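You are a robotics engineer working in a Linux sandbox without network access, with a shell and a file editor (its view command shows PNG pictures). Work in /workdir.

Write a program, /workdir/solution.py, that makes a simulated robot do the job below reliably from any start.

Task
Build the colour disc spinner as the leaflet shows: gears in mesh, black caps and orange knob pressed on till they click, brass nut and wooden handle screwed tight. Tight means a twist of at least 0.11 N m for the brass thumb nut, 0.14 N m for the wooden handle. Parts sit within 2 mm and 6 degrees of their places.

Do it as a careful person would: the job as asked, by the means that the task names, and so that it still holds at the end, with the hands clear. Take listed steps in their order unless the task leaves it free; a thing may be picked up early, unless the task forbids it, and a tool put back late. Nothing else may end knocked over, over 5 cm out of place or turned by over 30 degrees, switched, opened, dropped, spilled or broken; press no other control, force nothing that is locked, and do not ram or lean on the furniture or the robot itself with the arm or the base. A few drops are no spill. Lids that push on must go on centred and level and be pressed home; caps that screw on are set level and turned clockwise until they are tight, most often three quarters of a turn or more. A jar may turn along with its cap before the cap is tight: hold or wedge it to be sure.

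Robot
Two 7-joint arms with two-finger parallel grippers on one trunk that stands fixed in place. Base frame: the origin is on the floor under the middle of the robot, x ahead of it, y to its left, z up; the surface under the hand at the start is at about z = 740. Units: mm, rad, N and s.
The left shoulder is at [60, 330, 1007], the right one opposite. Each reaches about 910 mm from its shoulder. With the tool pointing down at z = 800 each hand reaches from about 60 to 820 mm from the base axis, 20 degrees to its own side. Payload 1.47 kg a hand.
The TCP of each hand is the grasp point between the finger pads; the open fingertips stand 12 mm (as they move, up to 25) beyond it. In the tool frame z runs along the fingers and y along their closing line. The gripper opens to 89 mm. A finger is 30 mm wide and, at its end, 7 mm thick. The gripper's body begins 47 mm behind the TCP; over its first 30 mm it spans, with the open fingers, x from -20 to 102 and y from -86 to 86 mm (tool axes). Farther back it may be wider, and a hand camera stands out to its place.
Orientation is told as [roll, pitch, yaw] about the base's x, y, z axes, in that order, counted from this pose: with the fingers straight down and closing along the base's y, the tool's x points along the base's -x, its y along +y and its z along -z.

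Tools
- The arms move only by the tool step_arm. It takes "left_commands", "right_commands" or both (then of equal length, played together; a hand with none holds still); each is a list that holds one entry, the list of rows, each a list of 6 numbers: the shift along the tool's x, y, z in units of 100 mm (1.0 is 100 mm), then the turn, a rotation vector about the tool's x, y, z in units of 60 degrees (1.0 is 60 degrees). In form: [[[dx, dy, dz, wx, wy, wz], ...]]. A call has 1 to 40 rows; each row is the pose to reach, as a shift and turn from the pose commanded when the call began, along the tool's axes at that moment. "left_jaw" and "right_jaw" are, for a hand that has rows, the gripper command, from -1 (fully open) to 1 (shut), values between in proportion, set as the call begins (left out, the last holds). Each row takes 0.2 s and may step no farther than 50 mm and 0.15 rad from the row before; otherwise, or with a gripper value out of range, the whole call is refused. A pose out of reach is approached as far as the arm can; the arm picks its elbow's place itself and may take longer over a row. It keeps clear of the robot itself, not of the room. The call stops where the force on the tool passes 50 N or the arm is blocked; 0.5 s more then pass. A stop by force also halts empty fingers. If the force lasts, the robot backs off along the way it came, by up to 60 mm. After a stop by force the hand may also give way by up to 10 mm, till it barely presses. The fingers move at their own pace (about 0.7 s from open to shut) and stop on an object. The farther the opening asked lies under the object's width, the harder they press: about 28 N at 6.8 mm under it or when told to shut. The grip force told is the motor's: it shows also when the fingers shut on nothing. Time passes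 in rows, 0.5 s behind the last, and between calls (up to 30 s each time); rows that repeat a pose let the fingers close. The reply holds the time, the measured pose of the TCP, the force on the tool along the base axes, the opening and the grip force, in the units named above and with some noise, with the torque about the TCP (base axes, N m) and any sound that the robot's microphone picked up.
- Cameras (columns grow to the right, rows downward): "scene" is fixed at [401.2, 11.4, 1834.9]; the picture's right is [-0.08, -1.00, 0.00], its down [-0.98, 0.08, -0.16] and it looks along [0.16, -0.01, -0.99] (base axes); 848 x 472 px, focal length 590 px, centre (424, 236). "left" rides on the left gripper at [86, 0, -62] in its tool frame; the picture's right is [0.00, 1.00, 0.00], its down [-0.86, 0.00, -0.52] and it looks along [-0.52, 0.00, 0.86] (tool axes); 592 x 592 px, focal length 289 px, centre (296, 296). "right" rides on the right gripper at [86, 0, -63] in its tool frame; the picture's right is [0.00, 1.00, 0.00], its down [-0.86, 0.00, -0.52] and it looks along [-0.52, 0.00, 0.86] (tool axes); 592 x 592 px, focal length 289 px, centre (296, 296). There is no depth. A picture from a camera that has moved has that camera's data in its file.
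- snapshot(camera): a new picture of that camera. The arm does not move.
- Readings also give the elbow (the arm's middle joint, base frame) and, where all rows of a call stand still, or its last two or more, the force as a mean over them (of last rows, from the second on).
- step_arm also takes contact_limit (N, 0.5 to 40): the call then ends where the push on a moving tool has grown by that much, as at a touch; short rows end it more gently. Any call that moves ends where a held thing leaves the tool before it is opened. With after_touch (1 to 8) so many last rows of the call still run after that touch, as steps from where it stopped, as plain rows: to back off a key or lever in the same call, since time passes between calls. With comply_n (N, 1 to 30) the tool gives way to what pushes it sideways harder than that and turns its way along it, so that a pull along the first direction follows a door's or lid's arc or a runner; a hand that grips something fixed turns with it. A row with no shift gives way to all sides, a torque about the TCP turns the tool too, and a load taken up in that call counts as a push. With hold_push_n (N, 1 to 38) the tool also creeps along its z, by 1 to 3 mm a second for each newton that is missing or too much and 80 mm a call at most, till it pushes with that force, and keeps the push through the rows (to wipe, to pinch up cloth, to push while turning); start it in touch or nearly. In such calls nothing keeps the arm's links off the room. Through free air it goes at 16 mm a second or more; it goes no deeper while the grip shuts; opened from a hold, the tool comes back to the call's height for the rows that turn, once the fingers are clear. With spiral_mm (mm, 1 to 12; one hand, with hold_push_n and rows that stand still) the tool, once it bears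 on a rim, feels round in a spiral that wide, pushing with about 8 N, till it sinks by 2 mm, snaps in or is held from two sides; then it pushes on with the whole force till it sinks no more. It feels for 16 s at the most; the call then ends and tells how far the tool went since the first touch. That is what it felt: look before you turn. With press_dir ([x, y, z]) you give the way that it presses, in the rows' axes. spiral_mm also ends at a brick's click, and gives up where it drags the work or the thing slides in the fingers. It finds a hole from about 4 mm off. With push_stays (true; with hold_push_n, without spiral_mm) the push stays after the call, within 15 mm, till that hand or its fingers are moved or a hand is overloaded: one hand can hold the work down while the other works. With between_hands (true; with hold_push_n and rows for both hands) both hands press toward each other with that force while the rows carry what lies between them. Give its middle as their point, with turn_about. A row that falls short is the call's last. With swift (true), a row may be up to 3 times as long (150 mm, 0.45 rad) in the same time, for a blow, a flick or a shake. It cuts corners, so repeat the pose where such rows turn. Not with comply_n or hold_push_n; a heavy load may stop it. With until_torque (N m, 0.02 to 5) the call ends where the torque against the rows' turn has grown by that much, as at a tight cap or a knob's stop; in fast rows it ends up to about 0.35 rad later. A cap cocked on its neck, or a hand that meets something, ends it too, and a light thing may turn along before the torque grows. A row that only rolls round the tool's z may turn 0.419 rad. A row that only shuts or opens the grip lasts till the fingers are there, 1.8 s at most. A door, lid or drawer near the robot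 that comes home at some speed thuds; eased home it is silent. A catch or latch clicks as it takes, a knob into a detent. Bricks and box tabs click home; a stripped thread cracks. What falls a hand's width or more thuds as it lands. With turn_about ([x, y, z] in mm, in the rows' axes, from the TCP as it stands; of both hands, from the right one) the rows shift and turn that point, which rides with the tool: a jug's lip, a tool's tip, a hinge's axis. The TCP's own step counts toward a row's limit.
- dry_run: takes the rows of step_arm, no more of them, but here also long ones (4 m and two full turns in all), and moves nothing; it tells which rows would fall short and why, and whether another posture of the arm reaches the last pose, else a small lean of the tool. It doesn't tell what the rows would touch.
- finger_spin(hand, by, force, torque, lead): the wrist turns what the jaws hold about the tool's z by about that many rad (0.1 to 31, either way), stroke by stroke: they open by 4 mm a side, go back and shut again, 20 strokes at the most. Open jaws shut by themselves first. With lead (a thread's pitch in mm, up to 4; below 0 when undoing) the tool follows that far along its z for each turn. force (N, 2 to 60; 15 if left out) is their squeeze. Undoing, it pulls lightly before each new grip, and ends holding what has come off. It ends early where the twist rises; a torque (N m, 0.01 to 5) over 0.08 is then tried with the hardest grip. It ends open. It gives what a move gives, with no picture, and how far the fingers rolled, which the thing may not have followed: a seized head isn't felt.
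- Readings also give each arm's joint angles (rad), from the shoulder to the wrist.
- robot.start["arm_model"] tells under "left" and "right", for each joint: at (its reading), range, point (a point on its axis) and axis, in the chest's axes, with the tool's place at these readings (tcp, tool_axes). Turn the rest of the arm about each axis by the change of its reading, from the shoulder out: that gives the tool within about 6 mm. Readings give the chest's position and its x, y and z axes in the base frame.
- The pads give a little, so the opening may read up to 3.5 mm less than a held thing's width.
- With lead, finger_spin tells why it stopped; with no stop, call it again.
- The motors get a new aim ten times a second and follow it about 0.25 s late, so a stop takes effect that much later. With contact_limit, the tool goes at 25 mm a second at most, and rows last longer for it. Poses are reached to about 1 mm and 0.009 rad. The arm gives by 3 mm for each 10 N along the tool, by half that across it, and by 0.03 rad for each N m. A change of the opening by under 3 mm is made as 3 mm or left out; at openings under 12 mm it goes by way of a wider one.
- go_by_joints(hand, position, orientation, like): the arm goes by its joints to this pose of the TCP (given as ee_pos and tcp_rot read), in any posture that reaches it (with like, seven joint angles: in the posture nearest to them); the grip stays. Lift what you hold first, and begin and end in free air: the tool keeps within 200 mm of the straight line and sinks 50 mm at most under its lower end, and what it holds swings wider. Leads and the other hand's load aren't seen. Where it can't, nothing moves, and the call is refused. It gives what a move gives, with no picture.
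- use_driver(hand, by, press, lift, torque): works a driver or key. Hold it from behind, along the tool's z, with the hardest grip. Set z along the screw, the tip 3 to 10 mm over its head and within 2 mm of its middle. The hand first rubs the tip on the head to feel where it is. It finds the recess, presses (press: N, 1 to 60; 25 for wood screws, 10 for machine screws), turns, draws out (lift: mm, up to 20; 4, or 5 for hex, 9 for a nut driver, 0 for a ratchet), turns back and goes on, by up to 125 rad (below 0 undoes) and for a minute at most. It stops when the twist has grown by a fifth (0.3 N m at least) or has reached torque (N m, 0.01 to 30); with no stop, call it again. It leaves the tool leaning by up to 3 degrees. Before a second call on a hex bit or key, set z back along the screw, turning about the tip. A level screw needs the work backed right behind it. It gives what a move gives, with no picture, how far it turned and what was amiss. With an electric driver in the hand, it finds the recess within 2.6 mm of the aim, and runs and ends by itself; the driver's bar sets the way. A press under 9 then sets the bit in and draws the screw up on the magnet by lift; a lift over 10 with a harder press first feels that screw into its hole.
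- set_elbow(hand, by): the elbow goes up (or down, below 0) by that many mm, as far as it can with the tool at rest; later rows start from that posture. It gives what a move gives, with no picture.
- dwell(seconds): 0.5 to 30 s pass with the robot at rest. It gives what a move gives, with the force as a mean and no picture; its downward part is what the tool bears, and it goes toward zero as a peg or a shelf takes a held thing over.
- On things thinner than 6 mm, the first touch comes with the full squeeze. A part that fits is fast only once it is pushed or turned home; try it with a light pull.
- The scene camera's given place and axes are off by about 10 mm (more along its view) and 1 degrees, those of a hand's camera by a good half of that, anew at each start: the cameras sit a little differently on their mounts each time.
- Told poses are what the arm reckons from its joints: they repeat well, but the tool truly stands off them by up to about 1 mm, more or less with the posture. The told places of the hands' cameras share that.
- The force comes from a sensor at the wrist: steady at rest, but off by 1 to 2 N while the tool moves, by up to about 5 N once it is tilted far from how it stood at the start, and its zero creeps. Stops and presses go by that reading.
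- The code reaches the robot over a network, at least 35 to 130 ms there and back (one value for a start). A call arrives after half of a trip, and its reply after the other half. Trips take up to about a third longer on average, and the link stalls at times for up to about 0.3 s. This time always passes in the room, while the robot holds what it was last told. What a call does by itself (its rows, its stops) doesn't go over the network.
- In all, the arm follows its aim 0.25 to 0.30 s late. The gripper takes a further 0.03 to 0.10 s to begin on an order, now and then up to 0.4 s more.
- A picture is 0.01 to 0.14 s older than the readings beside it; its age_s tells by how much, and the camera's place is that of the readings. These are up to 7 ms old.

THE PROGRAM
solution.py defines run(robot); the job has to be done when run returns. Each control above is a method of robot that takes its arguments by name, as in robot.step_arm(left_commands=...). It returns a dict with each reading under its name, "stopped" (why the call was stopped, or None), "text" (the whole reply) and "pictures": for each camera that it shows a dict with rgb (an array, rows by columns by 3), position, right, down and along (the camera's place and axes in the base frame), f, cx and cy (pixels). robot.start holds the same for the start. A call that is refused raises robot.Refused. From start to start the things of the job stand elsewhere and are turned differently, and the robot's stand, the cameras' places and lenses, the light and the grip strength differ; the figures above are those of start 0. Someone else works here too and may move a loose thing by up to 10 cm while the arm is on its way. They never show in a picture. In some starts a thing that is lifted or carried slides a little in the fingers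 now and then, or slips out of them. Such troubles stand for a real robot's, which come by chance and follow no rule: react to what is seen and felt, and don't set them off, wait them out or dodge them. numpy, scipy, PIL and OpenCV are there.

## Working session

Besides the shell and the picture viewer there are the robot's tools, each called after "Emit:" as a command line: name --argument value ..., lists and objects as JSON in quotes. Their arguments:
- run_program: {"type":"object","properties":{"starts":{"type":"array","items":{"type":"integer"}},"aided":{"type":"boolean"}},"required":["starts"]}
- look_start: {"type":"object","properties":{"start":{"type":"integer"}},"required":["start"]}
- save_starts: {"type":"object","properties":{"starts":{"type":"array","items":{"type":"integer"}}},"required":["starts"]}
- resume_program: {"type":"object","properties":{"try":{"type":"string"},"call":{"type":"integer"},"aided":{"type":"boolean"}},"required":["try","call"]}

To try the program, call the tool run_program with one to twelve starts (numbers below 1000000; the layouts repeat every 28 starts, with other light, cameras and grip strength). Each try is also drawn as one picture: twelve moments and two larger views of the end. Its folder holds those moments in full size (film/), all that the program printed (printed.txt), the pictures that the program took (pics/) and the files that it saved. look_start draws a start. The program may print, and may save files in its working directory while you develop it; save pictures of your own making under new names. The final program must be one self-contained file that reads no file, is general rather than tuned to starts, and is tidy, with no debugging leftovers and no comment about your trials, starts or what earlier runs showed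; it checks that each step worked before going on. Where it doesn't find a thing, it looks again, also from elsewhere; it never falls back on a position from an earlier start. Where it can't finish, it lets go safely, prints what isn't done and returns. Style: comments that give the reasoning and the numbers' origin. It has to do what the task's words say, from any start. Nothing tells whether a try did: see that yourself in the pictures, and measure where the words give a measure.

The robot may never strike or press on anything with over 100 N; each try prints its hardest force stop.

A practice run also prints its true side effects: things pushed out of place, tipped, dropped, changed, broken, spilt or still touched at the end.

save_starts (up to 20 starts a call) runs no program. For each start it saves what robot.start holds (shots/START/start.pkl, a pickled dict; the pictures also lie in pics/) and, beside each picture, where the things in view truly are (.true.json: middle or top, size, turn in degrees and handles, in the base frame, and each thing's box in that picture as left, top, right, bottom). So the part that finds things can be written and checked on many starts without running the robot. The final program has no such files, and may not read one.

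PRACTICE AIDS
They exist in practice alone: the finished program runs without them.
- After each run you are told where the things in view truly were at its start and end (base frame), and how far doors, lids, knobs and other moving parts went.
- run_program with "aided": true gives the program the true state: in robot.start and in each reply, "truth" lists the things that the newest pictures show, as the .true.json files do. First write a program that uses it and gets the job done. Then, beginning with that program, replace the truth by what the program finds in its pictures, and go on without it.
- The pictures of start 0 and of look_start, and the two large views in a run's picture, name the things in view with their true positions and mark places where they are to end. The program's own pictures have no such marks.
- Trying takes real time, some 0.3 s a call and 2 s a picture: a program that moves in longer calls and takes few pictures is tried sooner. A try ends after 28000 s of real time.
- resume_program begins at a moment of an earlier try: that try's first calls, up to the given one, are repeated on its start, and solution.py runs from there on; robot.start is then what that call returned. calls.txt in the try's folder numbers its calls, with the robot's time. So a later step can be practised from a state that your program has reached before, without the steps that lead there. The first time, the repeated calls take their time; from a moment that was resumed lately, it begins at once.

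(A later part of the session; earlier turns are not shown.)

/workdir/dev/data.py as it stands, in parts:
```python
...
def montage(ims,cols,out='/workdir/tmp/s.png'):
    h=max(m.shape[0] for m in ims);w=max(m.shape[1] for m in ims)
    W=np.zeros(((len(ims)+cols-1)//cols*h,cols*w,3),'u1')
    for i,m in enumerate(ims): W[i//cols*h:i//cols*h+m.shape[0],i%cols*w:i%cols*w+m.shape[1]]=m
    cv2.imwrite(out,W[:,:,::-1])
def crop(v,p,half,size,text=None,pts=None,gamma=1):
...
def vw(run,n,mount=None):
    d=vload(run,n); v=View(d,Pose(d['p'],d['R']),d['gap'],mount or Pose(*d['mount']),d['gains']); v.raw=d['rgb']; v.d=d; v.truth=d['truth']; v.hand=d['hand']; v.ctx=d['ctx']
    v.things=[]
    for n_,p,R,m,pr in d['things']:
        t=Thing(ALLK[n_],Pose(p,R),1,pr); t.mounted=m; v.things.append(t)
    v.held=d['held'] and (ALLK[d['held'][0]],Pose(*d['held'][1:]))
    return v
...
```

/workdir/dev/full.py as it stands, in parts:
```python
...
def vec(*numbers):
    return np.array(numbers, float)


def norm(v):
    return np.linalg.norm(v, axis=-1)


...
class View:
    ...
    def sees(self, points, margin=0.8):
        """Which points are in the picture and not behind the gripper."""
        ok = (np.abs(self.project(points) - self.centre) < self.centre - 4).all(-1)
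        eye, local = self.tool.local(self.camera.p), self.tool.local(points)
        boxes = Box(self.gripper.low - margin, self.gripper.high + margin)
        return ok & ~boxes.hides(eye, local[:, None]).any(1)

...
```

```bash
cd /workdir; sed -n '/=== short white spacer on the middle/,/=== green pinion/p' runs/030_start153/log.txt | grep -vE "^        (tall|yellow|green|red|rainbow|black|orange|brass|mount|leaf|shirt|board|tray|wooden)|view [0-9]+ survey| step | go_b|basefit" | cut -c1-230 | head -80
```

```text
[ 356.6 #154] attempt =========== short white spacer on the middle axle
[ 356.6 #154] inspect short white spacer [555.71 327.29 749.54] tilt 89 az -1 yaw -67.0 s=0.76
[ 360.7 #156]       view 47 inspect
[ 369.7 #159]       view 48 inspect
[ 369.7 #159]   -> inspect short white spacer [556.11 326.74 749.47] tilt 90 az -1 yaw -58.6 s=0.59| true d=[ 0.11 -0.26 -0.53] tilt 90 yaw 89.0 foot 736.0 cpu 1.3
[ 369.7 #159] take left [548.03 326.87 768.76] off-vertical 0 grip [ 3.    0.   19.32] slant [ 1.  0. -0.] lean 0.0 cost 22.9 gap 30
[ 378.8 #162]       view 49 take
[ 378.8 #162]       hoverfit [-0.15  0.45 -0.01] s=0.60 weakest 0.53
[ 385.3 #166] stage {}
[ 397.0 #170] inspect short white spacer [369.82 309.84 748.84] tilt 90 az -100 yaw 169.9 s=0.59
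[ 398.1 #172]       view 50 inspect
[ 406.2 #175]       view 51 inspect
[ 406.2 #175]   -> inspect short white spacer [370.14 309.68 749.7 ] tilt 91 az -100 yaw -10.0 s=0.56| true d=[ 0.14 -0.32 -0.3 ] tilt 90 yaw -10.0 foot 736.0 cpu 0.5
[ 406.2 #175] take left [372.28 321.9  769.71] off-vertical 4 grip [-15.98   0.    21.25] slant [ 1.    0.   -0.09] lean -70 cost 16.4 gap 34
[ 408.1 #177]       view 52 take
[ 408.1 #177]       hoverfit [ 0.08 -0.11 -0.03] s=0.72 weakest 0.75
[ 414.5 #181] stage {}
[ 428.8 #186] inspect short white spacer [369.93 260.7  747.27] tilt 15 az -100 yaw 80.0 s=0.56
[ 432.4 #188]       view 53 inspect
[ 437.5 #190]       view 54 inspect
[ 437.5 #190]   -> inspect short white spacer [369.78 260.47 745.15] tilt 0 az -99 yaw -0.0 s=0.65| true d=[-0.22  0.47  0.15] tilt 0 yaw -153.0 foot 740.0 cpu 0.5
[ 437.5 #190] take left [369.78 260.45 766.96] off-vertical 0 grip [ 0.    0.   26.82] slant [ 0.  0. -1.] lean None cost 3.5 gap 34
[ 444.7 #192]       view 55 take
[ 444.7 #192]       hoverfit [-0.06  0.05  0.02] s=0.71 weakest 0.70
[ 451.2 #196] aim_at yaw 120 grip [-0.49  0.   26.85] [0. 0.] 180.0 pin [400.16  27.44 811.84]
[ 455.7 #197]   !! aim_at the left hand was stopped on its way: stopped in row 18 (left hand): the held thing left the tool; the commanded pose is now the measured one
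[ 456.7 #198] survey 
[ 489.7 #226]   -> survey 
        base [399.62  -0.53 750.46] tilt 0 az 109 yaw 90.3 s=0.71
        short white spacer [616.13 346.45 760.91] tilt 0 az 65 yaw -0.0 s=0.48
[ 489.7 #226] inspect short white spacer [616.13 346.45 760.91] tilt 0 az 65 yaw -0.0 s=0.48
[ 508.3 #230]       view 69 inspect
[ 513.8 #232]       view 70 inspect
[ 513.8 #232]   -> inspect short white spacer [616.51 345.97 760.91] tilt 0 az -152 yaw 0.0 s=0.51| true d=[ 0.51 -0.03 -0.09] tilt 0 yaw 22.0 foot 756.0 cpu 0.6
[ 513.8 #232] take left [616.5  345.97 782.73] off-vertical 0 grip [ 0.    0.   26.82] slant [ 0.  0. -1.] lean None cost 3.5 gap 34
[ 516.7 #234]       view 71 take
[ 516.7 #234]       hoverfit [-0.26  0.3  -0.  ] s=0.69 weakest 0.69
[ 523.0 #238] aim_at yaw 96 grip [ 0.24  0.   26.58] [0. 0.] 180.0 pin [399.47  27.47 811.96]
[ 530.2 #240]       view 72 aim_at
[ 530.2 #240]   -> aim_at grip [ 0.3   0.1  26.65] [-0.01  0.  ] -180.0 pin [399.96  27.8  812.02] base yaw 90.21| true d=[-0.32  0.19 -0.35] tilt 0 yaw -92.0 foot 827.0 cpu 0.5
[ 532.5 #242] slide_on to 762.0
[ 538.0 #243]   -> slide_on underside [399.89  27.49 761.85] above -0.2 cpu 0.0
[ 540.5 #245] confirm fast True
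[ 542.1 #247]       view 73 confirm
[ 542.1 #247]   -> refit_mounted short white spacer d=[ 0.02 -0.02  0.23] yaw 96.1->96.1 s=0.63 | true d=[ 0.09  0.35 -0.51] tilt 0 yaw -91.0 foot 762.0 cpu 0.0
[ 542.1 #247] attempt =========== short white spacer on the long axle
[ 542.1 #247] survey 
[ 581.8 #276]   -> survey 
        base [399.5   -0.47 750.57] tilt 0 az 116 yaw 90.3 s=0.71
        short white spacer [399.35  27.53 766.57] tilt 0 az 102 yaw 96.2 s=0.51
        short white spacer [399.4   27.54 766.49] tilt 0 az 31 yaw 0.1 s=0.52
[ 581.8 #276] inspect short white spacer [399.4   27.54 766.49] tilt 0 az 31 yaw 0.1 s=0.52
[ 600.8 #280]       view 87 inspect
[ 608.8 #283]       view 88 inspect
[ 608.8 #283]   -> inspect short white spacer [399.85  27.32 766.76] tilt 0 az 26 yaw 0.0 s=0.62| true d=[-0.15  0.32 -0.24] tilt 0 yaw -91.0 foot 762.0 cpu 3.0
[ 608.8 #283] take left [399.89  27.34 788.58] off-vertical 0 grip [ 0.    0.   26.82] slant [ 0.  0. -1.] lean None cost 3.5 gap 34
[ 613.5 #285]       view 89 take
[ 613.5 #285]       hoverfit [0.1  0.07 0.04] s=0.56 weakest 0.57
[ 619.9 #289] aim_at yaw 144 grip [ 0.61  0.   26.74] [0. 0.] 180.0 pin [399.07  81.53 845.57]
[ 623.6 #291]       view 90 aim_at
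[ 623.6 #291]   -> aim_at grip [ 0.36 -0.01 26.47] [-0.01 -0.  ] -180.0 pin [400.06  81.94 845.85] base yaw 90.15| true d=[-0.27 -0.43 -0.27] tilt 0 yaw -37.0 foot 860.0 cpu 0.2
[ 625.8 #293] slide_on to 777.8
[ 650.8 #302]   !! slide_on it catches 3 mm over its place
[ 652.5 #303] aim_at yaw 120 grip [ 0.36 -0.01 26.47] [-0.01 -0.  ] -180.0 pin [400.06  81.94 845.85]
[ 654.4 #305]       view 91 aim_at
[ 654.4 #305]   -> aim_at grip [ 0.41  0.03 26.53] [-0.03 -0.  ] -180.0 pin [399.73  82.12 845.8 ] base yaw 90.21| true d=[-0.28 -0.55  0.27] tilt 0 yaw -61.0 foot 859.0 cpu 0.1
[ 656.6 #307] slide_on to 778.4
[ 675.4 #314]   -> slide_on underside [399.88  81.97 780.07] above 1.7 cpu 0.0
[ 678.1 #316] confirm fast True
[ 679.4 #318]       view 92 confirm
[ 679.4 #318]   -> refit_mounted short white spacer d=[-0.01 -0.01  0.56] yaw 120.1->120.1 s=0.52 | true d=[-0.47 -0.12 -0.54] tilt 0 yaw -57.0 foot 762.0 cpu 0.0
[ 679.4 #318] attempt =========== yellow double gear on the middle axle
[ 679.4 #318] inspect yellow double gear [727.49 280.76 770.5 ] tilt 0 az -143 yaw -0.7 s=0.88
[ 684.2 #320]       view 93 inspect
[ 689.3 #322]       view 94 inspect
[ 689.3 #322]   -> inspect yellow double gear [727.63 281.16 771.09] tilt 0 az -163 yaw -0.6 s=0.83| true d=[-0.37  0.16  0.09] tilt 0 yaw -91.0 foot 756.0 cpu 1.3
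[ 689.3 #322] take left [727.6  281.15 802.9 ] off-vertical 0 grip [ 0.    0.   46.82] slant [ 0.  0. -1.] lean None cost 2.8 gap 34
[ 694.0 #324]       view 95 take
[ 694.0 #324]       hoverfit [-0.01 -0.31 -0.21] s=0.85 weakest 0.79
[ 700.5 #328] aim_at yaw 144 grip [-0.33  0.   46.81] [-0.  0.] 15.6 pin [399.71  27.88 811.96]
```

```bash
cd /workdir; sed -n '/=== yellow double gear on/,/=== black cap on the first/p' runs/030_start153/log.txt | grep -E "refit_mounted|slide_on|!!|===" | cut -c1-200 | head -50; cat > tmp/h5.py <<'E'
from data import *
r='030_start153'
ims=[]
for n in list(range(56,69))+[72,73]+list(range(74,93)):
    v=vw(r,n); q=[t for t in v.truth if 'white' in t['name']]
    p=vec(385,70,770)
    if n in(56,68,72,73,74,86,90,92): print(n,[(t['centre'],t['tilt']) for t in q])
    if v.sees(p[None],-5)[0]: ims.append(crop(v,p,80,240,f'{n} {v.hand[0]} d={norm(v.camera.p-p):.0f}'))
montage(ims,6)
E
dev/py tmp/h5.py
```

```text
[ 679.4 #318] attempt =========== yellow double gear on the middle axle
[ 710.1 #332] slide_on to 772.0
[ 732.7 #341]   -> slide_on underside [399.52  30.7  769.13] above -2.9 cpu 0.0
[ 735.9 #345]   -> refit_mounted yellow double gear d=[ 0.07  0.02 -1.96] yaw -51.9->-33.3 s=0.24 | true d=[ 0.23 -0.19  9.43] tilt 0 yaw -146.0 foot 762.0 cpu 0.1
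[ 741.4 #347]   -> refit_mounted yellow double gear d=[-0.01  0.03 -1.83] yaw -51.9->-47.7 s=0.23 | true d=[ 0.42 -0.46  9.77] tilt 0 yaw -146.0 foot 762.0 cpu 0.1
[ 751.0 #350]   -> refit_mounted yellow double gear d=[ 0.02 -0.04 -1.77] yaw -51.7->-48.6 s=0.26 | true d=[ 0.56 -0.37  9.54] tilt 0 yaw -146.0 foot 762.0 cpu 0.1
[ 751.0 #350] attempt =========== green pinion on the long axle
[ 780.3 #362]   -> refit_mounted yellow double gear d=[-0.1  -0.01  0.  ] yaw -48.8->-44.5 s=0.25 | true d=[ 0.18 -0.23 10.04] tilt 0 yaw -146.0 foot 762.0 cpu 0.1
[ 782.9 #364] slide_on to 772.0
[ 804.9 #373]   !! slide_on it catches 9 mm over its place
[ 809.0 #376]   -> refit_mounted yellow double gear d=[-0.17 -0.02  0.01] yaw -44.4->-46.7 s=0.22 | true d=[ 0.23 -0.13 10.1 ] tilt 0 yaw -146.0 foot 762.0 cpu 0.1
[ 809.0 #376]   !! aim_at the yellow double gear isn't seen well enough
[ 843.7 #391]   !! aim_at the left hand was stopped on its way: stopped in row 6 (left hand): the held thing left the tool; the commanded pose is now the measured one
[ 961.1 #451]   -> refit_mounted yellow double gear d=[-0.05 -0.35 -0.  ] yaw -44.4->-27.1 s=0.30 | true d=[ 0.23 -0.26 10.13] tilt 0 yaw -146.0 foot 762.0 cpu 0.1
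[ 963.5 #453] slide_on to 772.0
[ 988.4 #462]   !! slide_on it catches 8 mm over its place
[ 995.5 #465]   -> refit_mounted yellow double gear d=[ 0.03  0.22 -0.01] yaw -27.2->-18.1 s=0.23 | true d=[ 0.37 -0.56  9.96] tilt 0 yaw -146.0 foot 762.0 cpu 0.1
[ 995.5 #465]   !! aim_at the yellow double gear isn't seen well enough
[1032.9 #481]   -> refit_mounted yellow double gear d=[ 0.09  0.25 -0.02] yaw -27.2->-17.8 s=0.25 | true d=[ 0.23 -0.84  9.97] tilt 0 yaw -146.0 foot 762.0 cpu 0.1
[1035.8 #483] slide_on to 772.0
[1059.3 #492]   !! slide_on it catches 9 mm over its place
[1068.2 #496]   -> refit_mounted yellow double gear d=[-0.55  0.05 -0.01] yaw -17.7->-25.9 s=0.31 | true d=[ 0.11 -0.31  9.96] tilt 0 yaw -146.0 foot 762.0 cpu 0.1
[1070.9 #498] slide_on to 772.0
[1096.0 #507]   -> slide_on underside [396.97  85.15 772.13] above 0.1 cpu 0.1
[1100.1 #511]   -> refit_mounted green pinion d=[-0.04  0.06  1.54] yaw -126.0->-129.2 s=0.64 | true d=[-0.43 -0.04 -0.16] tilt 0 yaw 51.0 foot 772.0 cpu 0.1
[1105.0 #513]   -> refit_mounted green pinion d=[0.25 0.42 1.53] yaw -125.9->-129.0 s=0.63 | true d=[-0.6  -0.31 -0.42] tilt 0 yaw 51.0 foot 772.0 cpu 0.1
[1111.5 #515]   -> refit_mounted green pinion d=[-0.07  0.    0.57] yaw -126.2->-128.6 s=0.62 | true d=[-0.06 -0.51 -0.26] tilt 0 yaw 51.0 foot 772.0 cpu 0.1
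[1111.5 #515] attempt =========== red crank gear on the first axle
[1139.0 #527]   -> refit_mounted yellow double gear d=[0.11 0.08 0.  ] yaw -25.6->-33.5 s=0.23 | true d=[-0.86 -0.4   9.79] tilt 0 yaw -145.0 foot 762.0 cpu 0.1
[1139.0 #527]   !! aim_at the yellow double gear isn't seen well enough
[1142.6 #530]   -> refit_mounted yellow double gear d=[ 0.07 -0.13 -0.01] yaw -25.5->-33.8 s=0.25 | true d=[-1.23 -0.36  9.68] tilt 0 yaw -145.0 foot 762.0 cpu 0.1
[1142.6 #530]   !! aim_at the yellow double gear isn't seen well enough
[1193.2 #551]   -> refit_mounted yellow double gear d=[-0.18 -0.19 -0.01] yaw -25.5->-19.1 s=0.24 | true d=[-0.92 -0.54  9.69] tilt 0 yaw -145.0 foot 762.0 cpu 0.1
[1193.2 #551]   !! aim_at the yellow double gear isn't seen well enough
[1196.8 #554]   -> refit_mounted yellow double gear d=[-0.03  0.05  0.  ] yaw -25.6->-20.4 s=0.28 | true d=[-0.59 -0.41  9.86] tilt 0 yaw -145.0 foot 762.0 cpu 0.1
[1199.7 #556] slide_on to 782.0
[1203.4 #557]   -> slide_on underside [399.01 -32.62 781.92] above -0.1 cpu 0.0
[1207.0 #561]   -> refit_mounted red crank gear d=[ 0.07 -0.01  0.  ] yaw 147.1->147.1 s=0.81 | true d=[-0.23  0.31 -1.19] tilt 0 yaw -33.0 foot 782.0 cpu 0.1
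[1207.0 #561] attempt =========== black cap on the first axle
56 [([616.0, 346.0, 761.0], 0), ([394.0, 70.0, 772.0], 90)]
68 [([616.0, 346.0, 761.0], 0), ([394.0, 70.0, 772.0], 90)]
72 [([398.0, 38.0, 832.0], 0), ([394.0, 70.0, 772.0], 90)]
73 [([400.0, 27.0, 767.0], 0), ([394.0, 70.0, 772.0], 90)]
74 [([400.0, 27.0, 767.0], 0), ([394.0, 70.0, 772.0], 90)]
86 [([400.0, 27.0, 767.0], 0), ([394.0, 70.0, 772.0], 90)]
90 [([391.0, 88.0, 865.0], 0), ([394.0, 70.0, 772.0], 90)]
92 [([400.0, 82.0, 767.0], 0), ([392.0, 67.0, 772.0], 90)]
```

View /workdir/tmp/s.png

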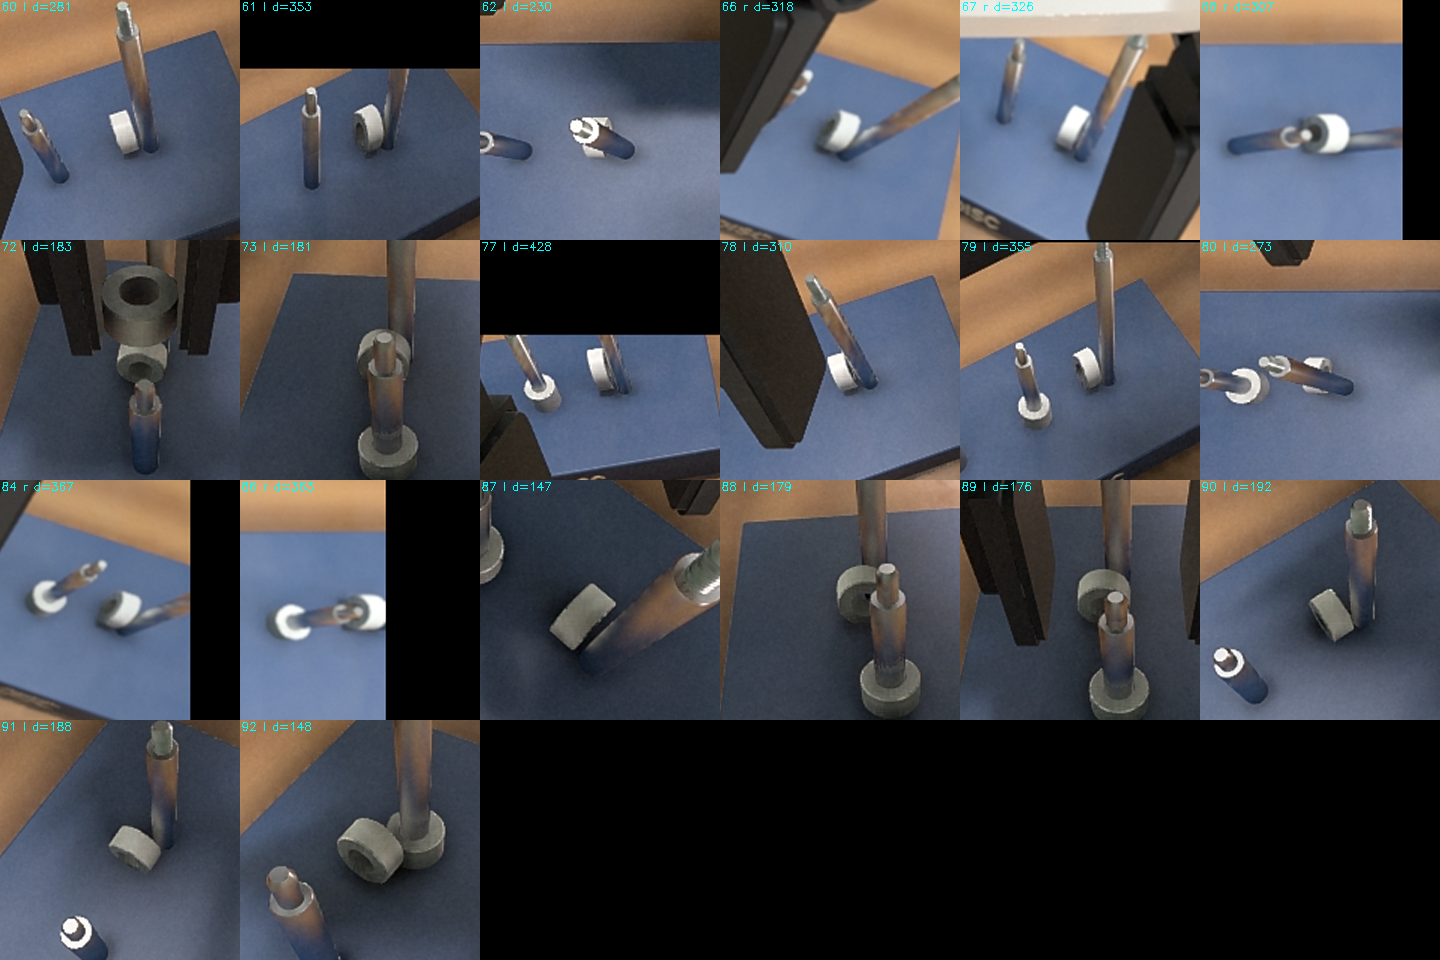

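```bash
cd /workdir; ls; ls src dev tmp | head -150; wc -l src/*.py
```

```text
__pycache__
dev
pics
runs
shots
solution.py
src
start0
tmp
dev:
build.sh
data.py
debug.py
ed.py
full.py
ik.py
insp.py
lg
lib0.py
mk.sh
py
sheet.py
state.py
x2.py
x_drop.py
x_more.py
x_motion.py
x_resume.py
x_vis.py
xb.sh

src:
10_geometry.py
20_camera.py
30_shapes.py
35_kit.py
40_find.py
50_hand.py
55_room.py
60_grasp.py
70_bench.py
80_job.py

tmp:
a.png
a.py
all0.pkl
all1.pkl
all10.pkl
all11.pkl
all12.pkl
all13.pkl
all14.pkl
all15.pkl
all16.pkl
all17.pkl
all18.pkl
all19.pkl
all2.pkl
all20.pkl
all21.pkl
all22.pkl
all23.pkl
all24.pkl
all25.pkl
all26.pkl
all27.pkl
all3.pkl
all4.pkl
all5.pkl
all6.pkl
all7.pkl
all8.pkl
all9.pkl
arm.pkl
b.png
b.py
ba.py
ba2.py
bf.pkl
bf.py
bfr.pkl
big0.pkl
big1.pkl
big10.pkl
big11.pkl
big12.pkl
big13.pkl
big14.pkl
big15.pkl
big16.pkl
big17.pkl
big18.pkl
big19.pkl
big2.pkl
big20.pkl
big21.pkl
big22.pkl
big23.pkl
big24.pkl
big25.pkl
big26.pkl
big27.pkl
big3.pkl
big4.pkl
big5.pkl
big6.pkl
big7.pkl
big8.pkl
big9.pkl
c.py
cal.py
cams.py
crop.py
crops.py
d.py
dims.py
dims2.py
e.py
e1.py
e2.py
e3.py
e4.py
exp.py
f.py
fing.py
fing2.py
fing3.py
fingfit.pkl
furn0.pkl
furn1.pkl
furn10.pkl
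furn11.pkl
furn12.pkl
furn13.pkl
furn14.pkl
furn15.pkl
furn16.pkl
furn17.pkl
furn18.pkl
furn19.pkl
furn2.pkl
furn20.pkl
furn21.pkl
furn22.pkl
furn23.pkl
furn24.pkl
furn25.pkl
furn26.pkl
furn27.pkl
furn3.pkl
furn4.pkl
furn5.pkl
furn6.pkl
furn7.pkl
furn8.pkl
furn9.pkl
g.py
grip.pkl
   127 src/10_geometry.py
   274 src/20_camera.py
   188 src/30_shapes.py
   118 src/35_kit.py
   329 src/40_find.py
   182 src/50_hand.py
    80 src/55_room.py
   158 src/60_grasp.py
   204 src/70_bench.py
   617 src/80_job.py
  2277 total
```

```bash
cd /workdir; cat src/40_find.py
```

```text
# ---------------------------------------------------------------------------------------------
# Finding things
# ---------------------------------------------------------------------------------------------

class Plan:
    """The pictures redrawn from straight above, on the level plane at height z."""

    def __init__(self, views, middle, spans, step):
        x, y = (np.arange(-s, s + step, step) for s in spans)
        self.points = middle + np.stack(np.meshgrid(x, y, 0), -1)[:, :, 0]
        self.step, self.layers, self.edges = step, [], np.zeros((len(y), len(x), 8), np.float32)
        self.cover = np.full((len(y), len(x)), 0.2, np.float32)
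        for view in views:
            pixels = np.float32(view.project(self.points))
            seen = view.sample(pixels, view.open_pixels)
            if seen.any():
                left, top, width, height = cv2.boundingRect(np.uint8(seen > 0))
                window = np.s_[top:top + height, left:left + width]
                pixels, seen = pixels[window].copy(), seen[window].copy()
                self.layers.append((view, window, pixels, seen))
                self.cover[window] += seen
                inner = cv2.erode(seen, None)[..., None]
                self.edges[window] += edge_maps(view.sample(pixels)) * inner
        self.edges /= self.cover[..., None]
        # The grey floor looks like the tray or the leaflet, so leave out what doesn't lie between
        # the table's wood and the blue cloth.
        top = cv2.erode(np.uint8(self.tint([WOOD, BLUE]) > 0.4), np.ones((5, 5), np.uint8))
        self.on_table = np.zeros_like(top)
        if top.any():
            cv2.fillConvexPoly(self.on_table, cv2.convexHull(cv2.findNonZero(top)), 1)

    def tint(self, colours):
        total = np.zeros_like(self.cover)
        for view, window, pixels, seen in self.layers:
            total[window] += view.sample(pixels, view.tint(colours)) * seen
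        return total / self.cover

    def spots(self, kind, count):
        """The likeliest places and yaws for a kind: its colour fills the footprint and ends
        there, and edges run along the footprint's rim."""
        tint = self.tint(kind.colours) * self.on_table
        a, b, corner = kind.footprint
        reach = int((np.hypot(a, b) + 8) / self.step) + 2
        cells = grid((reach, reach, 0), 1).reshape(2 * reach + 1, -1, 3) * self.step
        turns = 1 if a == corner else int(np.pi * np.hypot(a, b) / (2.5 * self.step))
        best, yaws = np.full(tint.shape, -np.inf), np.zeros(tint.shape)
        core = Box(vec(corner - a, corner - b, -1e3), vec(a - corner, b - corner, 1e3))
        for yaw in np.arange(turns) * np.pi / turns:
            d = core.distance(cells @ turn(UP * yaw)) - corner
            inside, outside, rim = d < -1, (d > 2) & (d < 10), np.abs(d + 0.01) < self.step / 2
            score = cv2.filter2D(tint, -1, inside / inside.sum() - outside / outside.sum())
            channel = np.rint(np.arctan2(*np.gradient(d)) * 8 / np.pi) % 8
            for k in range(8):
                share = (rim & (channel == k)) / rim.sum()
                if share.sum() > 0.04:
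                    score += cv2.filter2D(self.edges[..., k], -1, share)
            best, yaws = np.maximum(best, score), np.where(score > best, yaw, yaws)
        peaks = best == ndimage.maximum_filter(best, int(2 * b / self.step) | 1)
        peaks &= self.on_table > 0
        order = np.argsort(-best[peaks])[:count]
        return list(zip(self.points[peaks][order], yaws[peaks][order]))


class Thing:
    """Something on the table or on the base, where it was last seen."""

    def __init__(self, kind, pose, score=1.0, propped=False):
        self.kind, self.pose, self.score, self.propped = kind, pose, score, propped
        self.mounted, self.tries = False, 0           # tries: to take it, since it was last held

    @property
    def middle(self):
        return self.pose @ self.kind.middle

    def distance(self, points):
        return self.kind.shape.distance(self.pose.local(points))

    def outside(self, spot):
        """How far a spot lies outside the thing as seen from above; below 0 inside it."""
        if self.kind.grip_width or self.kind is LEAFLET:
            foot = at_height(spot, (self.pose @ self.kind.shape.hull)[:, 2].min())
            return self.distance(foot + np.arange(0, 40, 1.5)[:, None] * UP).min()
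        return (np.abs(self.pose.local(spot)[:2]) - self.kind.footprint[:2]).max()


def near(things, spot, reach=330):
    return [t for t in things if t.distance(spot) < reach]


def in_front(things, centre, reach=150):
    """(shape, pose) of the things near enough to a place to hide a part there."""
    return [(t.kind.shape, t.pose) for t in near(things, centre, reach)]


def find_flat(kind, plan, views, others, before):
    """Finds a large thing that stands flat on the table, or None. It is first sought among the
    things that were found before, as new pictures may show less of it."""
    def free(spot):
        return all(t.distance(at_height(spot, TABLE + 5)) > 20 for t in others)

    for old in before:
        if old.kind is kind and free(old.pose.p):
            thing = settle(kind, old.pose, views, 10)
            if thing.score > 0.75 * old.score:        # one that has moved keeps half of its edges
                return thing
    for spot, yaw in plan.spots(kind, 6):
        if free(spot) and (kind is not LEAFLET or abs(np.sin(yaw)) > 0.7):  # it faces the robot
            turns = np.arange(0, 360, 90 if kind is BOARD else 180)   # the outline leaves them open
            poses = [Pose(at_height(spot, TABLE), turn(UP * (yaw + a * DEG))) for a in turns]
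            return max((settle(kind, p @ LEAFLET_FACE if kind is LEAFLET else p, views, 10)
                        for p in poses), key=lambda t: t.score)
    return None


def settle(kind, pose, views, reach, others=()):
    """Fits a thing that can only slide and turn on the table, up to reach mm off this pose."""
    starts = [pose.turned(UP * a) for a in np.arange(-reach, reach + 1, 2.5) / 200]
    pose = search(kind.shape, starts, grid((reach, reach, 0), 1.5), views, 1, others)[0]
    result = fit(kind.shape, pose, views, [3, 3, 0.01, 1e-4, 1e-4, 0.05], others=others)
    return Thing(kind, result.pose, result.score)


def tilted_poses(kind, tilt, along=None):
    """Axes with this tilt, so closely spaced that one of them is within about 2 mm of any other.
    along: the heading of the part's axis, either way, if that is known."""
    count = max(1, round(2 * np.pi * np.sin(tilt) * kind.size / 4))
    return [turn(heading(azimuth + np.pi / 2) * tilt) @ turn(UP * spin)
            for azimuth in np.arange(count) * 2 * np.pi / count for spin in kind.spins
            if along is None or count == 1 or abs(wrap(azimuth - along, np.pi)) < 20 * DEG]


def refine(kind, pose, views, others, propped):
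    """Fits a loose part that is within about 3 mm of this pose. On a flat top it can only slide,
    turn and roll."""
    roll = 0.15 if pose.tilt > 1 else 0.015
    spread = [3, 3, 3, 0.15, 0.15, 0.15] if propped else [3, 3, 0.4, roll, 0.015, 0.15]
    zoom = 280 / min(norm(v.camera.p - pose.p) for v in views)      # pixels a mm
    result = fit(kind.shape, pose, views, spread, (3 * zoom, 2 * zoom, 2, 1.5, 1), others,
                 turn(UP * bearing(pose.axis)), kind.middle)
    edges = (result.score + result.weakest) / 2
    fill = paint(kind.shape, result.pose, np.zeros((1, 3)), views, kind.colours, others)[0]
    share = 0.2 if kind is HANDLE else 0.5            # the handle has nearly the table's colour
    return Thing(kind, result.pose, edges + share * (fill - edges) - 0.03 * propped, propped)


def crank_streak(pose, views, others):
    """How much of the crank pin shows, for the red gear at this pose. The steel mirrors the red,
    so it is only a streak on the even face: rows of points across it differ from their ends, by
    0.15 or more in the logarithm. Only rows that have that face behind them count."""
    sideways, total, count = np.linspace(-1, 1, 9)[:, None], 0.0, 5.0
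    for view in views:
        eye, axis = pose.local(view.camera.p), vec(CRANK, 0, 0) + np.arange(7.5, 24)[:, None] * UP
        points = (axis[:, None] + 4.6 * sideways * unit(np.cross(UP, axis[0] - eye))).reshape(-1, 3)
        behind = norm(flat(eye + (points - eye) * (8 - eye[2]) / (points[:, 2:] - eye[2])))
        ok = (behind > 13) & (behind < 40.5) & ~RED.shape.drums[0].hides(eye, points, -1.5)
        ok &= view.sees(pose @ points)
        for shape, place in others:
            ok &= ~shape.hides(place.local(view.camera.p), place.local(pose @ points))
        rows = np.log(view.sample(view.project(pose @ points)) + 20).reshape(len(axis), 9, 3)
        rows = rows[ok.reshape(-1, 9).all(1)]
        even = (rows[:, :1] * (1 - sideways) + rows[:, -1:] * (1 + sideways)) / 2
        streak = norm(rows - even)[:, 2:-2].max(1) - norm(rows[:, 0] - rows[:, -1]) / 2
        total, count = total + np.clip(streak / 0.4, 0, 1).sum(), count + len(rows)
    return total / count


def find_crank(pose, views, others):
    """Of the 30 turns of the red gear that fit its teeth, the one that also fits its crank pin.
    None if the pin isn't to be seen."""
    poses = [pose.turned(pose.axis * k * RED.period) for k in range(30)]
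    streaks = [crank_streak(p, views, others) for p in poses]
    likely = [(streak + fit(CRANK_PIN, p, views, np.ones(6), (), others=others).score, k)
              for k, (p, streak) in enumerate(zip(poses, streaks)) if streak > 0.25]
    return poses[max(likely)[1]] if likely else None


def untwin(kind, pose, views, others):
    """Of the turns of a gear that fit its teeth, the one that also fits the rest of it. Where the
    pictures don't tell, it stays as it is."""
    if kind is RED:
        return find_crank(pose, views, others) or pose
    pitch, count = TWINS.get(kind, (0, 1))
    poses = [pose.turned(pose.axis * k * pitch) for k in range(count)]
    spread = [1, 1, 1, 0.005, 0.005, 0.005]
    scores = [fit(kind.shape, p, views, spread, (3, 2, 1), others).score for p in poses]
    return poses[np.argmax(scores)] if max(scores) > scores[0] + 0.005 else pose


def tumbled_poses(kind, spot, views, others):
    """The likeliest poses for a part near a spot that may lean any way and at any height. Of 150
    axes all round, one is within 11 degrees of its own; around the best, finer ones are tried."""
    def best(middle, axes, spins, reach, keep):
        starts = [Pose(middle - R @ kind.middle, R) for axis in axes for spin in spins
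                  for R in [turn(swing(UP, axis)) @ turn(UP * spin)]]
        return search(kind.shape, starts, grid([reach] * 3, reach / 4), views, keep, others,
                      kind.colours)

    reach, fine = max(0.6 * kind.size, 12), sphere(2000)
    return [pose for rough in best(spot, sphere(150), [0], reach, 4)
            for pose in best(rough @ kind.middle, fine[fine @ rough.axis > np.cos(11 * DEG)],
                             kind.spins, reach / 4, 1)]


def locate(kind, spot, views, things, along=None, tumbled=False):
    """The best pose of a loose part near a spot, of all the ways in which it can lie there.
    tumbled: it may also have fallen among other things. So much freedom lets chance edges fit
    better, which is taken off the score."""
    views = sorted((v for v in views if v.sees(spot[None], -5)[0]),
                   key=lambda v: norm(v.camera.p - spot))[:4]
    if not views:
        return Thing(kind, Pose(spot), 0.0)
    others = in_front(things, spot, kind.size + 30)

    def judged(pose, propped, doubt=0.0, floor=None):
        """A part can't hang in the air beside its support, nor stick in another thing, but for
        the cloth, which gives, and the disc, which rocks on its square."""
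        part = refine(kind, pose, views, others, propped)
        hull = part.pose @ kind.shape.hull
        sunk = -min([0, hull[:, 2].min() - TABLE] + [
            t.distance(hull).min() for t in near(things, spot, 2 * kind.size)
            if t.kind not in (SHIRT, DISC)])
        afloat = floor is not None and floor.outside(part.middle) > 2
        part.score -= doubt + 0.04 * max(sunk - 2, 0) + 0.2 * afloat
        return part

    shifts = grid([18 if kind.height > 25 else 10] * 2 + [0], 2)
    floors = {t.pose.p[2] + t.kind.deck: t for t in things if t.kind.deck and t.outside(spot) < 15}
    if all(t.outside(spot) > -15 for t in things if t.kind in (BOARD, BASE)):
        floors[TABLE] = None
    ways = [(tilt, level, 0, False) for tilt in kind.tilts for level in floors]
    if any(abs(t.outside(spot)) < kind.size + 5 for t in things):
        ways += [(tilt, min(floors), rise, True) for tilt in kind.props for rise in (0, 5)]
    found = []
    for tilt, level, rise, propped in ways:
        starts = [Pose(at_height(spot - R @ kind.middle,
                                 level + rise - (kind.shape.hull @ R[2]).min()), R)
                  for R in tilted_poses(kind, tilt * DEG, along)]
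        found += [judged(pose, propped, floor=floors[level] if level > TABLE + 6 else None)
                  for pose in search(kind.shape, starts, shifts, views, 2, others, kind.colours)]
    if tumbled:
        found += [judged(pose, True, 0.05) for pose in tumbled_poses(kind, spot, views, others)]
    return max(found, key=lambda t: t.score)


def seek(kind, count, spots, views, things, refuted, tumbled=False):
    """The best finds of so many parts of a kind at these (spot, yaw), which are tried in turn till
    there are enough good ones. refuted: finds that a close look didn't bear out; they come last."""
    tried = []
    for spot, yaw in spots:
        part = locate(kind, spot, views, things, yaw if kind is HANDLE else None, tumbled)
        part.score -= sum(0.15 for t in refuted
                          if t.kind is kind and norm(t.middle - part.middle) < 15)
        twins = [t for t in tried if norm(t.middle - part.middle) < 12]
        if all(t.score < part.score for t in twins):
            tried = [t for t in tried if t not in twins] + [part]
        if sum(t.score > 0.52 for t in tried) >= count:
            break
    return sorted(tried, key=lambda t: -t.score)[:count]


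def table_plan(views, height):
    return Plan(views, vec(560, 0, height), (360, 700), 2)


def find_parts(kinds, views, things, refuted, before=()):
    """Seeks loose parts of these kinds, where they were before and then all over the table but
    for the things that are known. Parts score from 0.4 up, look-alikes under that."""
    plan, found = table_plan(views, TABLE + 18), []
    for kind in dict.fromkeys(kinds):
        known = things + found
        solid = [t for t in known if t.kind not in (BOARD, SHIRT, BASE)]
        spots = [(t.middle, bearing(t.pose.axis)) for t in before if t.kind is kind]
        spots += [s for s in plan.spots(kind, 60) if all(t.outside(s[0]) > 1 for t in solid)]
        finds = seek(kind, kinds.count(kind), spots[:10 + len(refuted)], views, known, refuted)
        found += [t for t in finds if t.score > 0.36]
    return found


def coloured_spots(kind, views, things, middle):
    """Places in the space over and around the base, best first, that show a kind's colour from
    all sides. A line of sight that a known thing blocks has no say."""
    step = max(kind.footprint[1] / 6, 4)
    cells = grid((140, 210, 50), step)
    points, shape = middle + 55 * UP + cells, [len(np.unique(cells[:, i])) for i in (1, 0, 2)]
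    things = near(things, middle, 250)
    free = np.all([t.distance(points) > 1 for t in things], 0)
    votes, count = np.zeros(len(points)), np.ones(len(points))
    for view in views:
        seen = np.flatnonzero(free & (np.abs(view.project(points) - view.centre) < 290).all(1))
        seen = seen[view.sample(view.project(points[seen]), view.open_pixels) > 0.5]
        for t in things:
            eye = t.pose.local(view.camera.p)
            seen = seen[~t.kind.shape.hides(eye, t.pose.local(points[seen]))]
        votes[seen] += view.sample(view.project(points[seen]), view.tint(kind.colours))
        count[seen] += 1
    share, blur = ((votes / count) ** 2).reshape(shape), kind.size / step / 2
    score = ndimage.gaussian_filter(share, blur) - ndimage.gaussian_filter(share, 2 * blur)
    peaks = (score == ndimage.maximum_filter(score, int(4 * blur) | 1)).ravel() & free
    return points[peaks][np.argsort(-score.ravel()[peaks])]


def find_stray(kind, views, things, refuted, base):
    """Seeks a part that may have fallen anywhere, even among the gears. A poor match is worth a
    close look too."""
    more = len(refuted)
    on_table = table_plan(views, TABLE + 18).spots(kind, 12 + more)
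    if kind is HANDLE:           # once it has been stood up, it leaves no mark in the plan
        starts = [Pose(p) for p in vec(400, 0, TABLE) + grid((120, 480, 0), 40)]
        on_table += [(pose @ kind.middle, None)
                     for pose in search(kind.shape, starts, grid((20, 20, 0), 2), views)]
    mark = WHITE if kind is DISC else kind            # the disc has the colours of all around it
    near_base = [(p, None) for p in coloured_spots(mark, views, things, base.pose.p)[:4 + more]]
    finds = (seek(kind, 1, on_table, views, things, refuted)
             + seek(kind, 1, near_base + on_table[:2], views, things, refuted, True))
    return [t for t in sorted(finds, key=lambda t: -t.score)[:1] if t.score > 0.15]


def find_flat_things(kinds, views, known, before=()):
    """The base and the other large things on the table, as far as the pictures show them."""
    high, low = (Plan(views, vec(600, 0, TABLE + z), (400, 840), 4) for z in (20, 2))
    things = []
    for kind in kinds:
        plan = low if kind in (LEAFLET, SHIRT) else high
        thing = find_flat(kind, plan, views, known + things, before)
        if thing and thing.score > (0.15 if kind is SHIRT else 0.3):    # the shirt's edges are soft
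            things.append(thing)
    return things
```

```bash
cd /workdir; cat src/70_bench.py
```

```text
# ---------------------------------------------------------------------------------------------
# The table: looking it over and moving above it
# ---------------------------------------------------------------------------------------------

# Where the left hand stands to photograph its half of the table (x, y, yaw in degrees). The right
# hand mirrors that but for the first place, where the wall is too near. From 280 mm up, every
# part is then seen from two or more sides.
SURVEY = [(545, 620, 180), (515, 420, 180), (675, 400, 180), (675, 140, 170), (517, 130, 160),
          (570, -10, 150), (375, 180, 180)]
FURNITURE = [BOARD, BOARD, TRAY, LEAFLET, SHIRT]
CRUISE = 90.0                    # no loose part stands taller: the pinion on a board reaches 78 mm


class Bench:
    """The two hands, and what is known of the things on the table. One hand works at a time."""

    def __init__(self, robot):
        self.link = Link(robot)
        self.hands = Hand(self.link, "left"), Hand(self.link, "right")
        self.things, self.base, self.refuted, self.surveys = [], None, [], 0
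        self.stale = True        # whether something may be where it isn't known to be

    @property
    def mounted(self):
        return [t for t in self.things if t.mounted]

    def loose(self, kind):
        return [t for t in self.things if t.kind is kind and not t.mounted]

    def besides(self, thing):
        return [t for t in self.things if t is not thing]

    def hands_for(self, spot):
        """The hands that can work at a spot, the nearer one first."""
        hands = sorted(self.hands, key=lambda hand: -hand.side * spot[1])
        return hands if abs(spot[1]) < 180 else hands[:1]

    @staticmethod
    def cloud(hand, gap=None):
        """The hand with what it carries, at its present opening and at gap."""
        gaps = {round(g) for g in (hand.gap, gap) if g is not None}
        load = part_cloud(hand.part.kind, hand.hold.grip) if hand.part else []
        return [patch for g in gaps for patch in hand_cloud(g)] + load

    def travel(self, hand, goal, gap=None, floor=CRUISE):
        if hand.side * hand.reading("elbow")[1] > 520:      # the arm is 80 mm thick there
            hand.use("set_elbow", by=150)
        poses = route(hand, goal, self.cloud(hand, gap), self.things, floor)
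        if not poses:
            raise NoWay(f"the {hand.name} hand finds no free way to {goal.p.round()}")
        if stopped := hand.follow(poses, gap):
            self.stale = True
            raise Trouble(f"the {hand.name} hand was stopped on its way: {stopped}")

    def park(self, hand):
        rest = Pose([400, 450 * hand.side, 1000], attitude(150 * DEG * hand.side))
        if norm(hand.aim.p - rest.p) > 10:
            self.travel(hand, rest)
            if hand.twist > 0.3:
                hand.untwist()

    def fly(self, hand, goal, gap=None, floor=CRUISE):
        """Takes a hand to a pose through free air, once the other one is out of the way."""
        self.park(self.hands[hand is self.hands[0]])
        if hand.twist > 1 and not hand.part:
            self.park(hand)
        self.travel(hand, goal, gap, floor)

    def rise(self, hand, height):
        """Straight up, till the hand and what it carries are this high over the table."""
        lack = height - lowest(hand.aim, self.cloud(hand))
        return hand.shift(lack * UP, step=15) if lack > 1 else None

    def survey(self, sought=None):
        """Photographs the whole table and finds anew all that isn't mounted yet. Each further
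        survey looks from other places. The kind that is needed now is sought harder."""
        nudge = [vec(0, 0, 0), vec(-25, 55, -25), vec(-10, -55, -25)][self.surveys % 3]
        views = []
        for hand in self.hands:
            shots = []
            for x, y, yaw in SURVEY[hand.side < 0:]:
                with suppress(NoWay):
                    self.fly(hand, Pose((vec(x, y, 930) + nudge) * (1, hand.side, 1),
                                        attitude(yaw * DEG * hand.side, -22 * DEG)), WIDE)
                    shots.append(hand.shoot())
            if hand.mount is MOUNT:
                narrow = []
                for _ in range(2):
                    hand.shift(vec(20, 60 * hand.side, 20), 24)
                    hand.set_gap(24)
                    narrow.append(hand.shoot())
                hand.mount = calibrate([shots, narrow])
                hand.gains = white_balance([picture for picture, _, _ in shots])
            views += [View(*shot, hand.mount, hand.gains) for shot in shots]
        self.surveys += 1
        if not (self.base and self.refit_base(views, reach=9)):
            self.find_base(views)
        known = [self.base] + self.mounted
        before = [t for t in self.things if t not in known]
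        self.things = known + find_flat_things(FURNITURE, views, known, before)
        wanted = list(KIT)
        for part in self.mounted:
            wanted.remove(part.kind)
        self.things += find_parts(wanted, views, self.things, self.refuted, before)
        if sought and not self.loose(sought):
            views += self.look_round()
            self.things += find_stray(sought, views, self.things, self.refuted, self.base)
        self.stale = False

    def look_round(self):
        """Pictures of the base from six sides, from well above all that may lie on it."""
        views = []
        for hand, (yaw, aside) in product(self.hands, ((-90, 70), (-150, 0), (30, 0))):
            with suppress(NoWay):
                spot = self.base.pose.p + vec(0, aside * hand.side, 50)
                views.append(self.look_at(hand, spot, 100, yaw * DEG * hand.side))
        return views

    def find_base(self, views):
        found = find_flat_things([BASE], views, [])
        if not found:
            raise Trouble("the base is nowhere to be seen")
        if self.base is None:
            self.base = found[0]
        elif self.mounted:       # parts hide the axles that tell its ends apart
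            turned = wrap(found[0].pose.yaw - self.base.pose.yaw, np.pi)
            self.put_base(Pose(found[0].pose.p, turn(UP * turned) @ self.base.pose.R))
        else:
            self.put_base(found[0].pose)

    def put_base(self, pose):
        change = pose @ self.base.pose.inverse()
        for thing in [self.base] + self.mounted:
            thing.pose = change @ thing.pose

    def refit_base(self, views, others=(), reach=3):
        """Fits the base, with all that is on it, to new pictures; tells whether it is still there.
        Its height may give a little, because the tool's told place is off by up to 1 mm."""
        group = Group([(t.kind.shape, self.base.pose.inverse() @ t.pose)
                       for t in [self.base] + self.mounted])
        pose = Pose(at_height(self.base.pose.p, TABLE), turn(UP * self.base.pose.yaw))
        starts = [pose.turned(UP * a) for a in np.arange(-reach, reach + 1, 1.5) / 150]
        pose = search(group, starts, grid((reach, reach, 0), 1), views, 1, others)[0]
        result = fit(group, pose, views, [3, 3, 0.4, 1e-4, 1e-4, 0.05], others=others)
        if result.score > 0.25:
            self.put_base(result.pose)
        return result.score > 0.25

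    def look_at(self, hand, spot, size, yaw):
        """A close picture of something that reaches size mm from a spot, with the hand's yaw as
        near to this one as the arm and the things around allow."""
        around, cloud = near(self.things, spot), hand_cloud(round(WIDE))
        # Some 45 mm beyond the open fingertips, a small part is in full view and 155 mm away.
        offset = vec(14, 0, -58) * max(1, 0.8 + size / 70)
        options = [(abs(aside) + abs(lean) + 60 * scale, aside, lean, scale)
                   for aside in range(-165, 181, 15) for lean in (0, -15, -30, 15)
                   for scale in (1, 1.35, 1.8)]
        for _, aside, lean, scale in sorted(options):
            R = attitude(yaw + aside * DEG, lean * DEG)
            pose = Pose(spot + R @ offset * scale, R)
            if hand.reaches(pose) and clearance(pose, cloud, around, 15) >= 15:
                with suppress(NoWay):
                    self.fly(hand, pose, WIDE)
                    return hand.look()
                self.park(hand)
        raise NoWay(f"the {hand.name} hand can't get a close look at {spot.round()}")

    def refute(self, part, why):
        self.things.remove(part)
        self.refuted.append(part)
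        self.stale = True
        raise Trouble(why)

    def inspect(self, hand, part):
        """Looks at a loose part from two sides, and from both ends if it lies, as only one of them
        may have a hole. If it isn't there, it is forgotten."""
        kind, spot = part.kind, part.middle
        if abs(part.pose.axis[2]) < 0.7:
            yaws = bearing(part.pose.axis) + vec(0, np.pi)
        else:
            yaws = hand.azimuth(spot) + vec(125, 235) * DEG
        now = swing_and_yaw(hand.aim.R)[1]
        try:
            views = [self.look_at(hand, spot, kind.size, yaw)
                     for yaw in sorted(yaws, key=lambda yaw: abs(wrap(yaw - now)))]
        except NoWay as trouble:
            return self.refute(part, trouble)
        others = self.besides(part)
        for thing in near(others, spot, 45):          # a grasp may have only a few mm to spare
            if thing.kind in (BOARD, TRAY):
                thing.pose = settle(thing.kind, thing.pose, views, 2.5).pose
        alike = (CAP, GREY, WHITE)
        seen = max((locate(k, spot, views, others) for k in (alike if kind in alike else [kind])),
                   key=lambda t: t.score)
        if seen.score < 0.4 or part.propped or self.base.outside(spot) < kind.size:
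            seen = max(seen, locate(kind, spot, views, others, tumbled=True), key=lambda t: t.score)
        # Close up, a bare place scores about 0.2, the handle on the table's wood 0.32 or more and
        # other parts 0.4 or more. A round of the spinner can pass for a third of a wheel.
        if seen.kind is not kind or seen.score < (0.35 if kind.deck else 0.28):
            return self.refute(part, f"it isn't at {spot.round()}")
        part.pose = untwin(kind, seen.pose, views, in_front(others, spot))
        part.score, part.propped = seen.score, seen.propped
```

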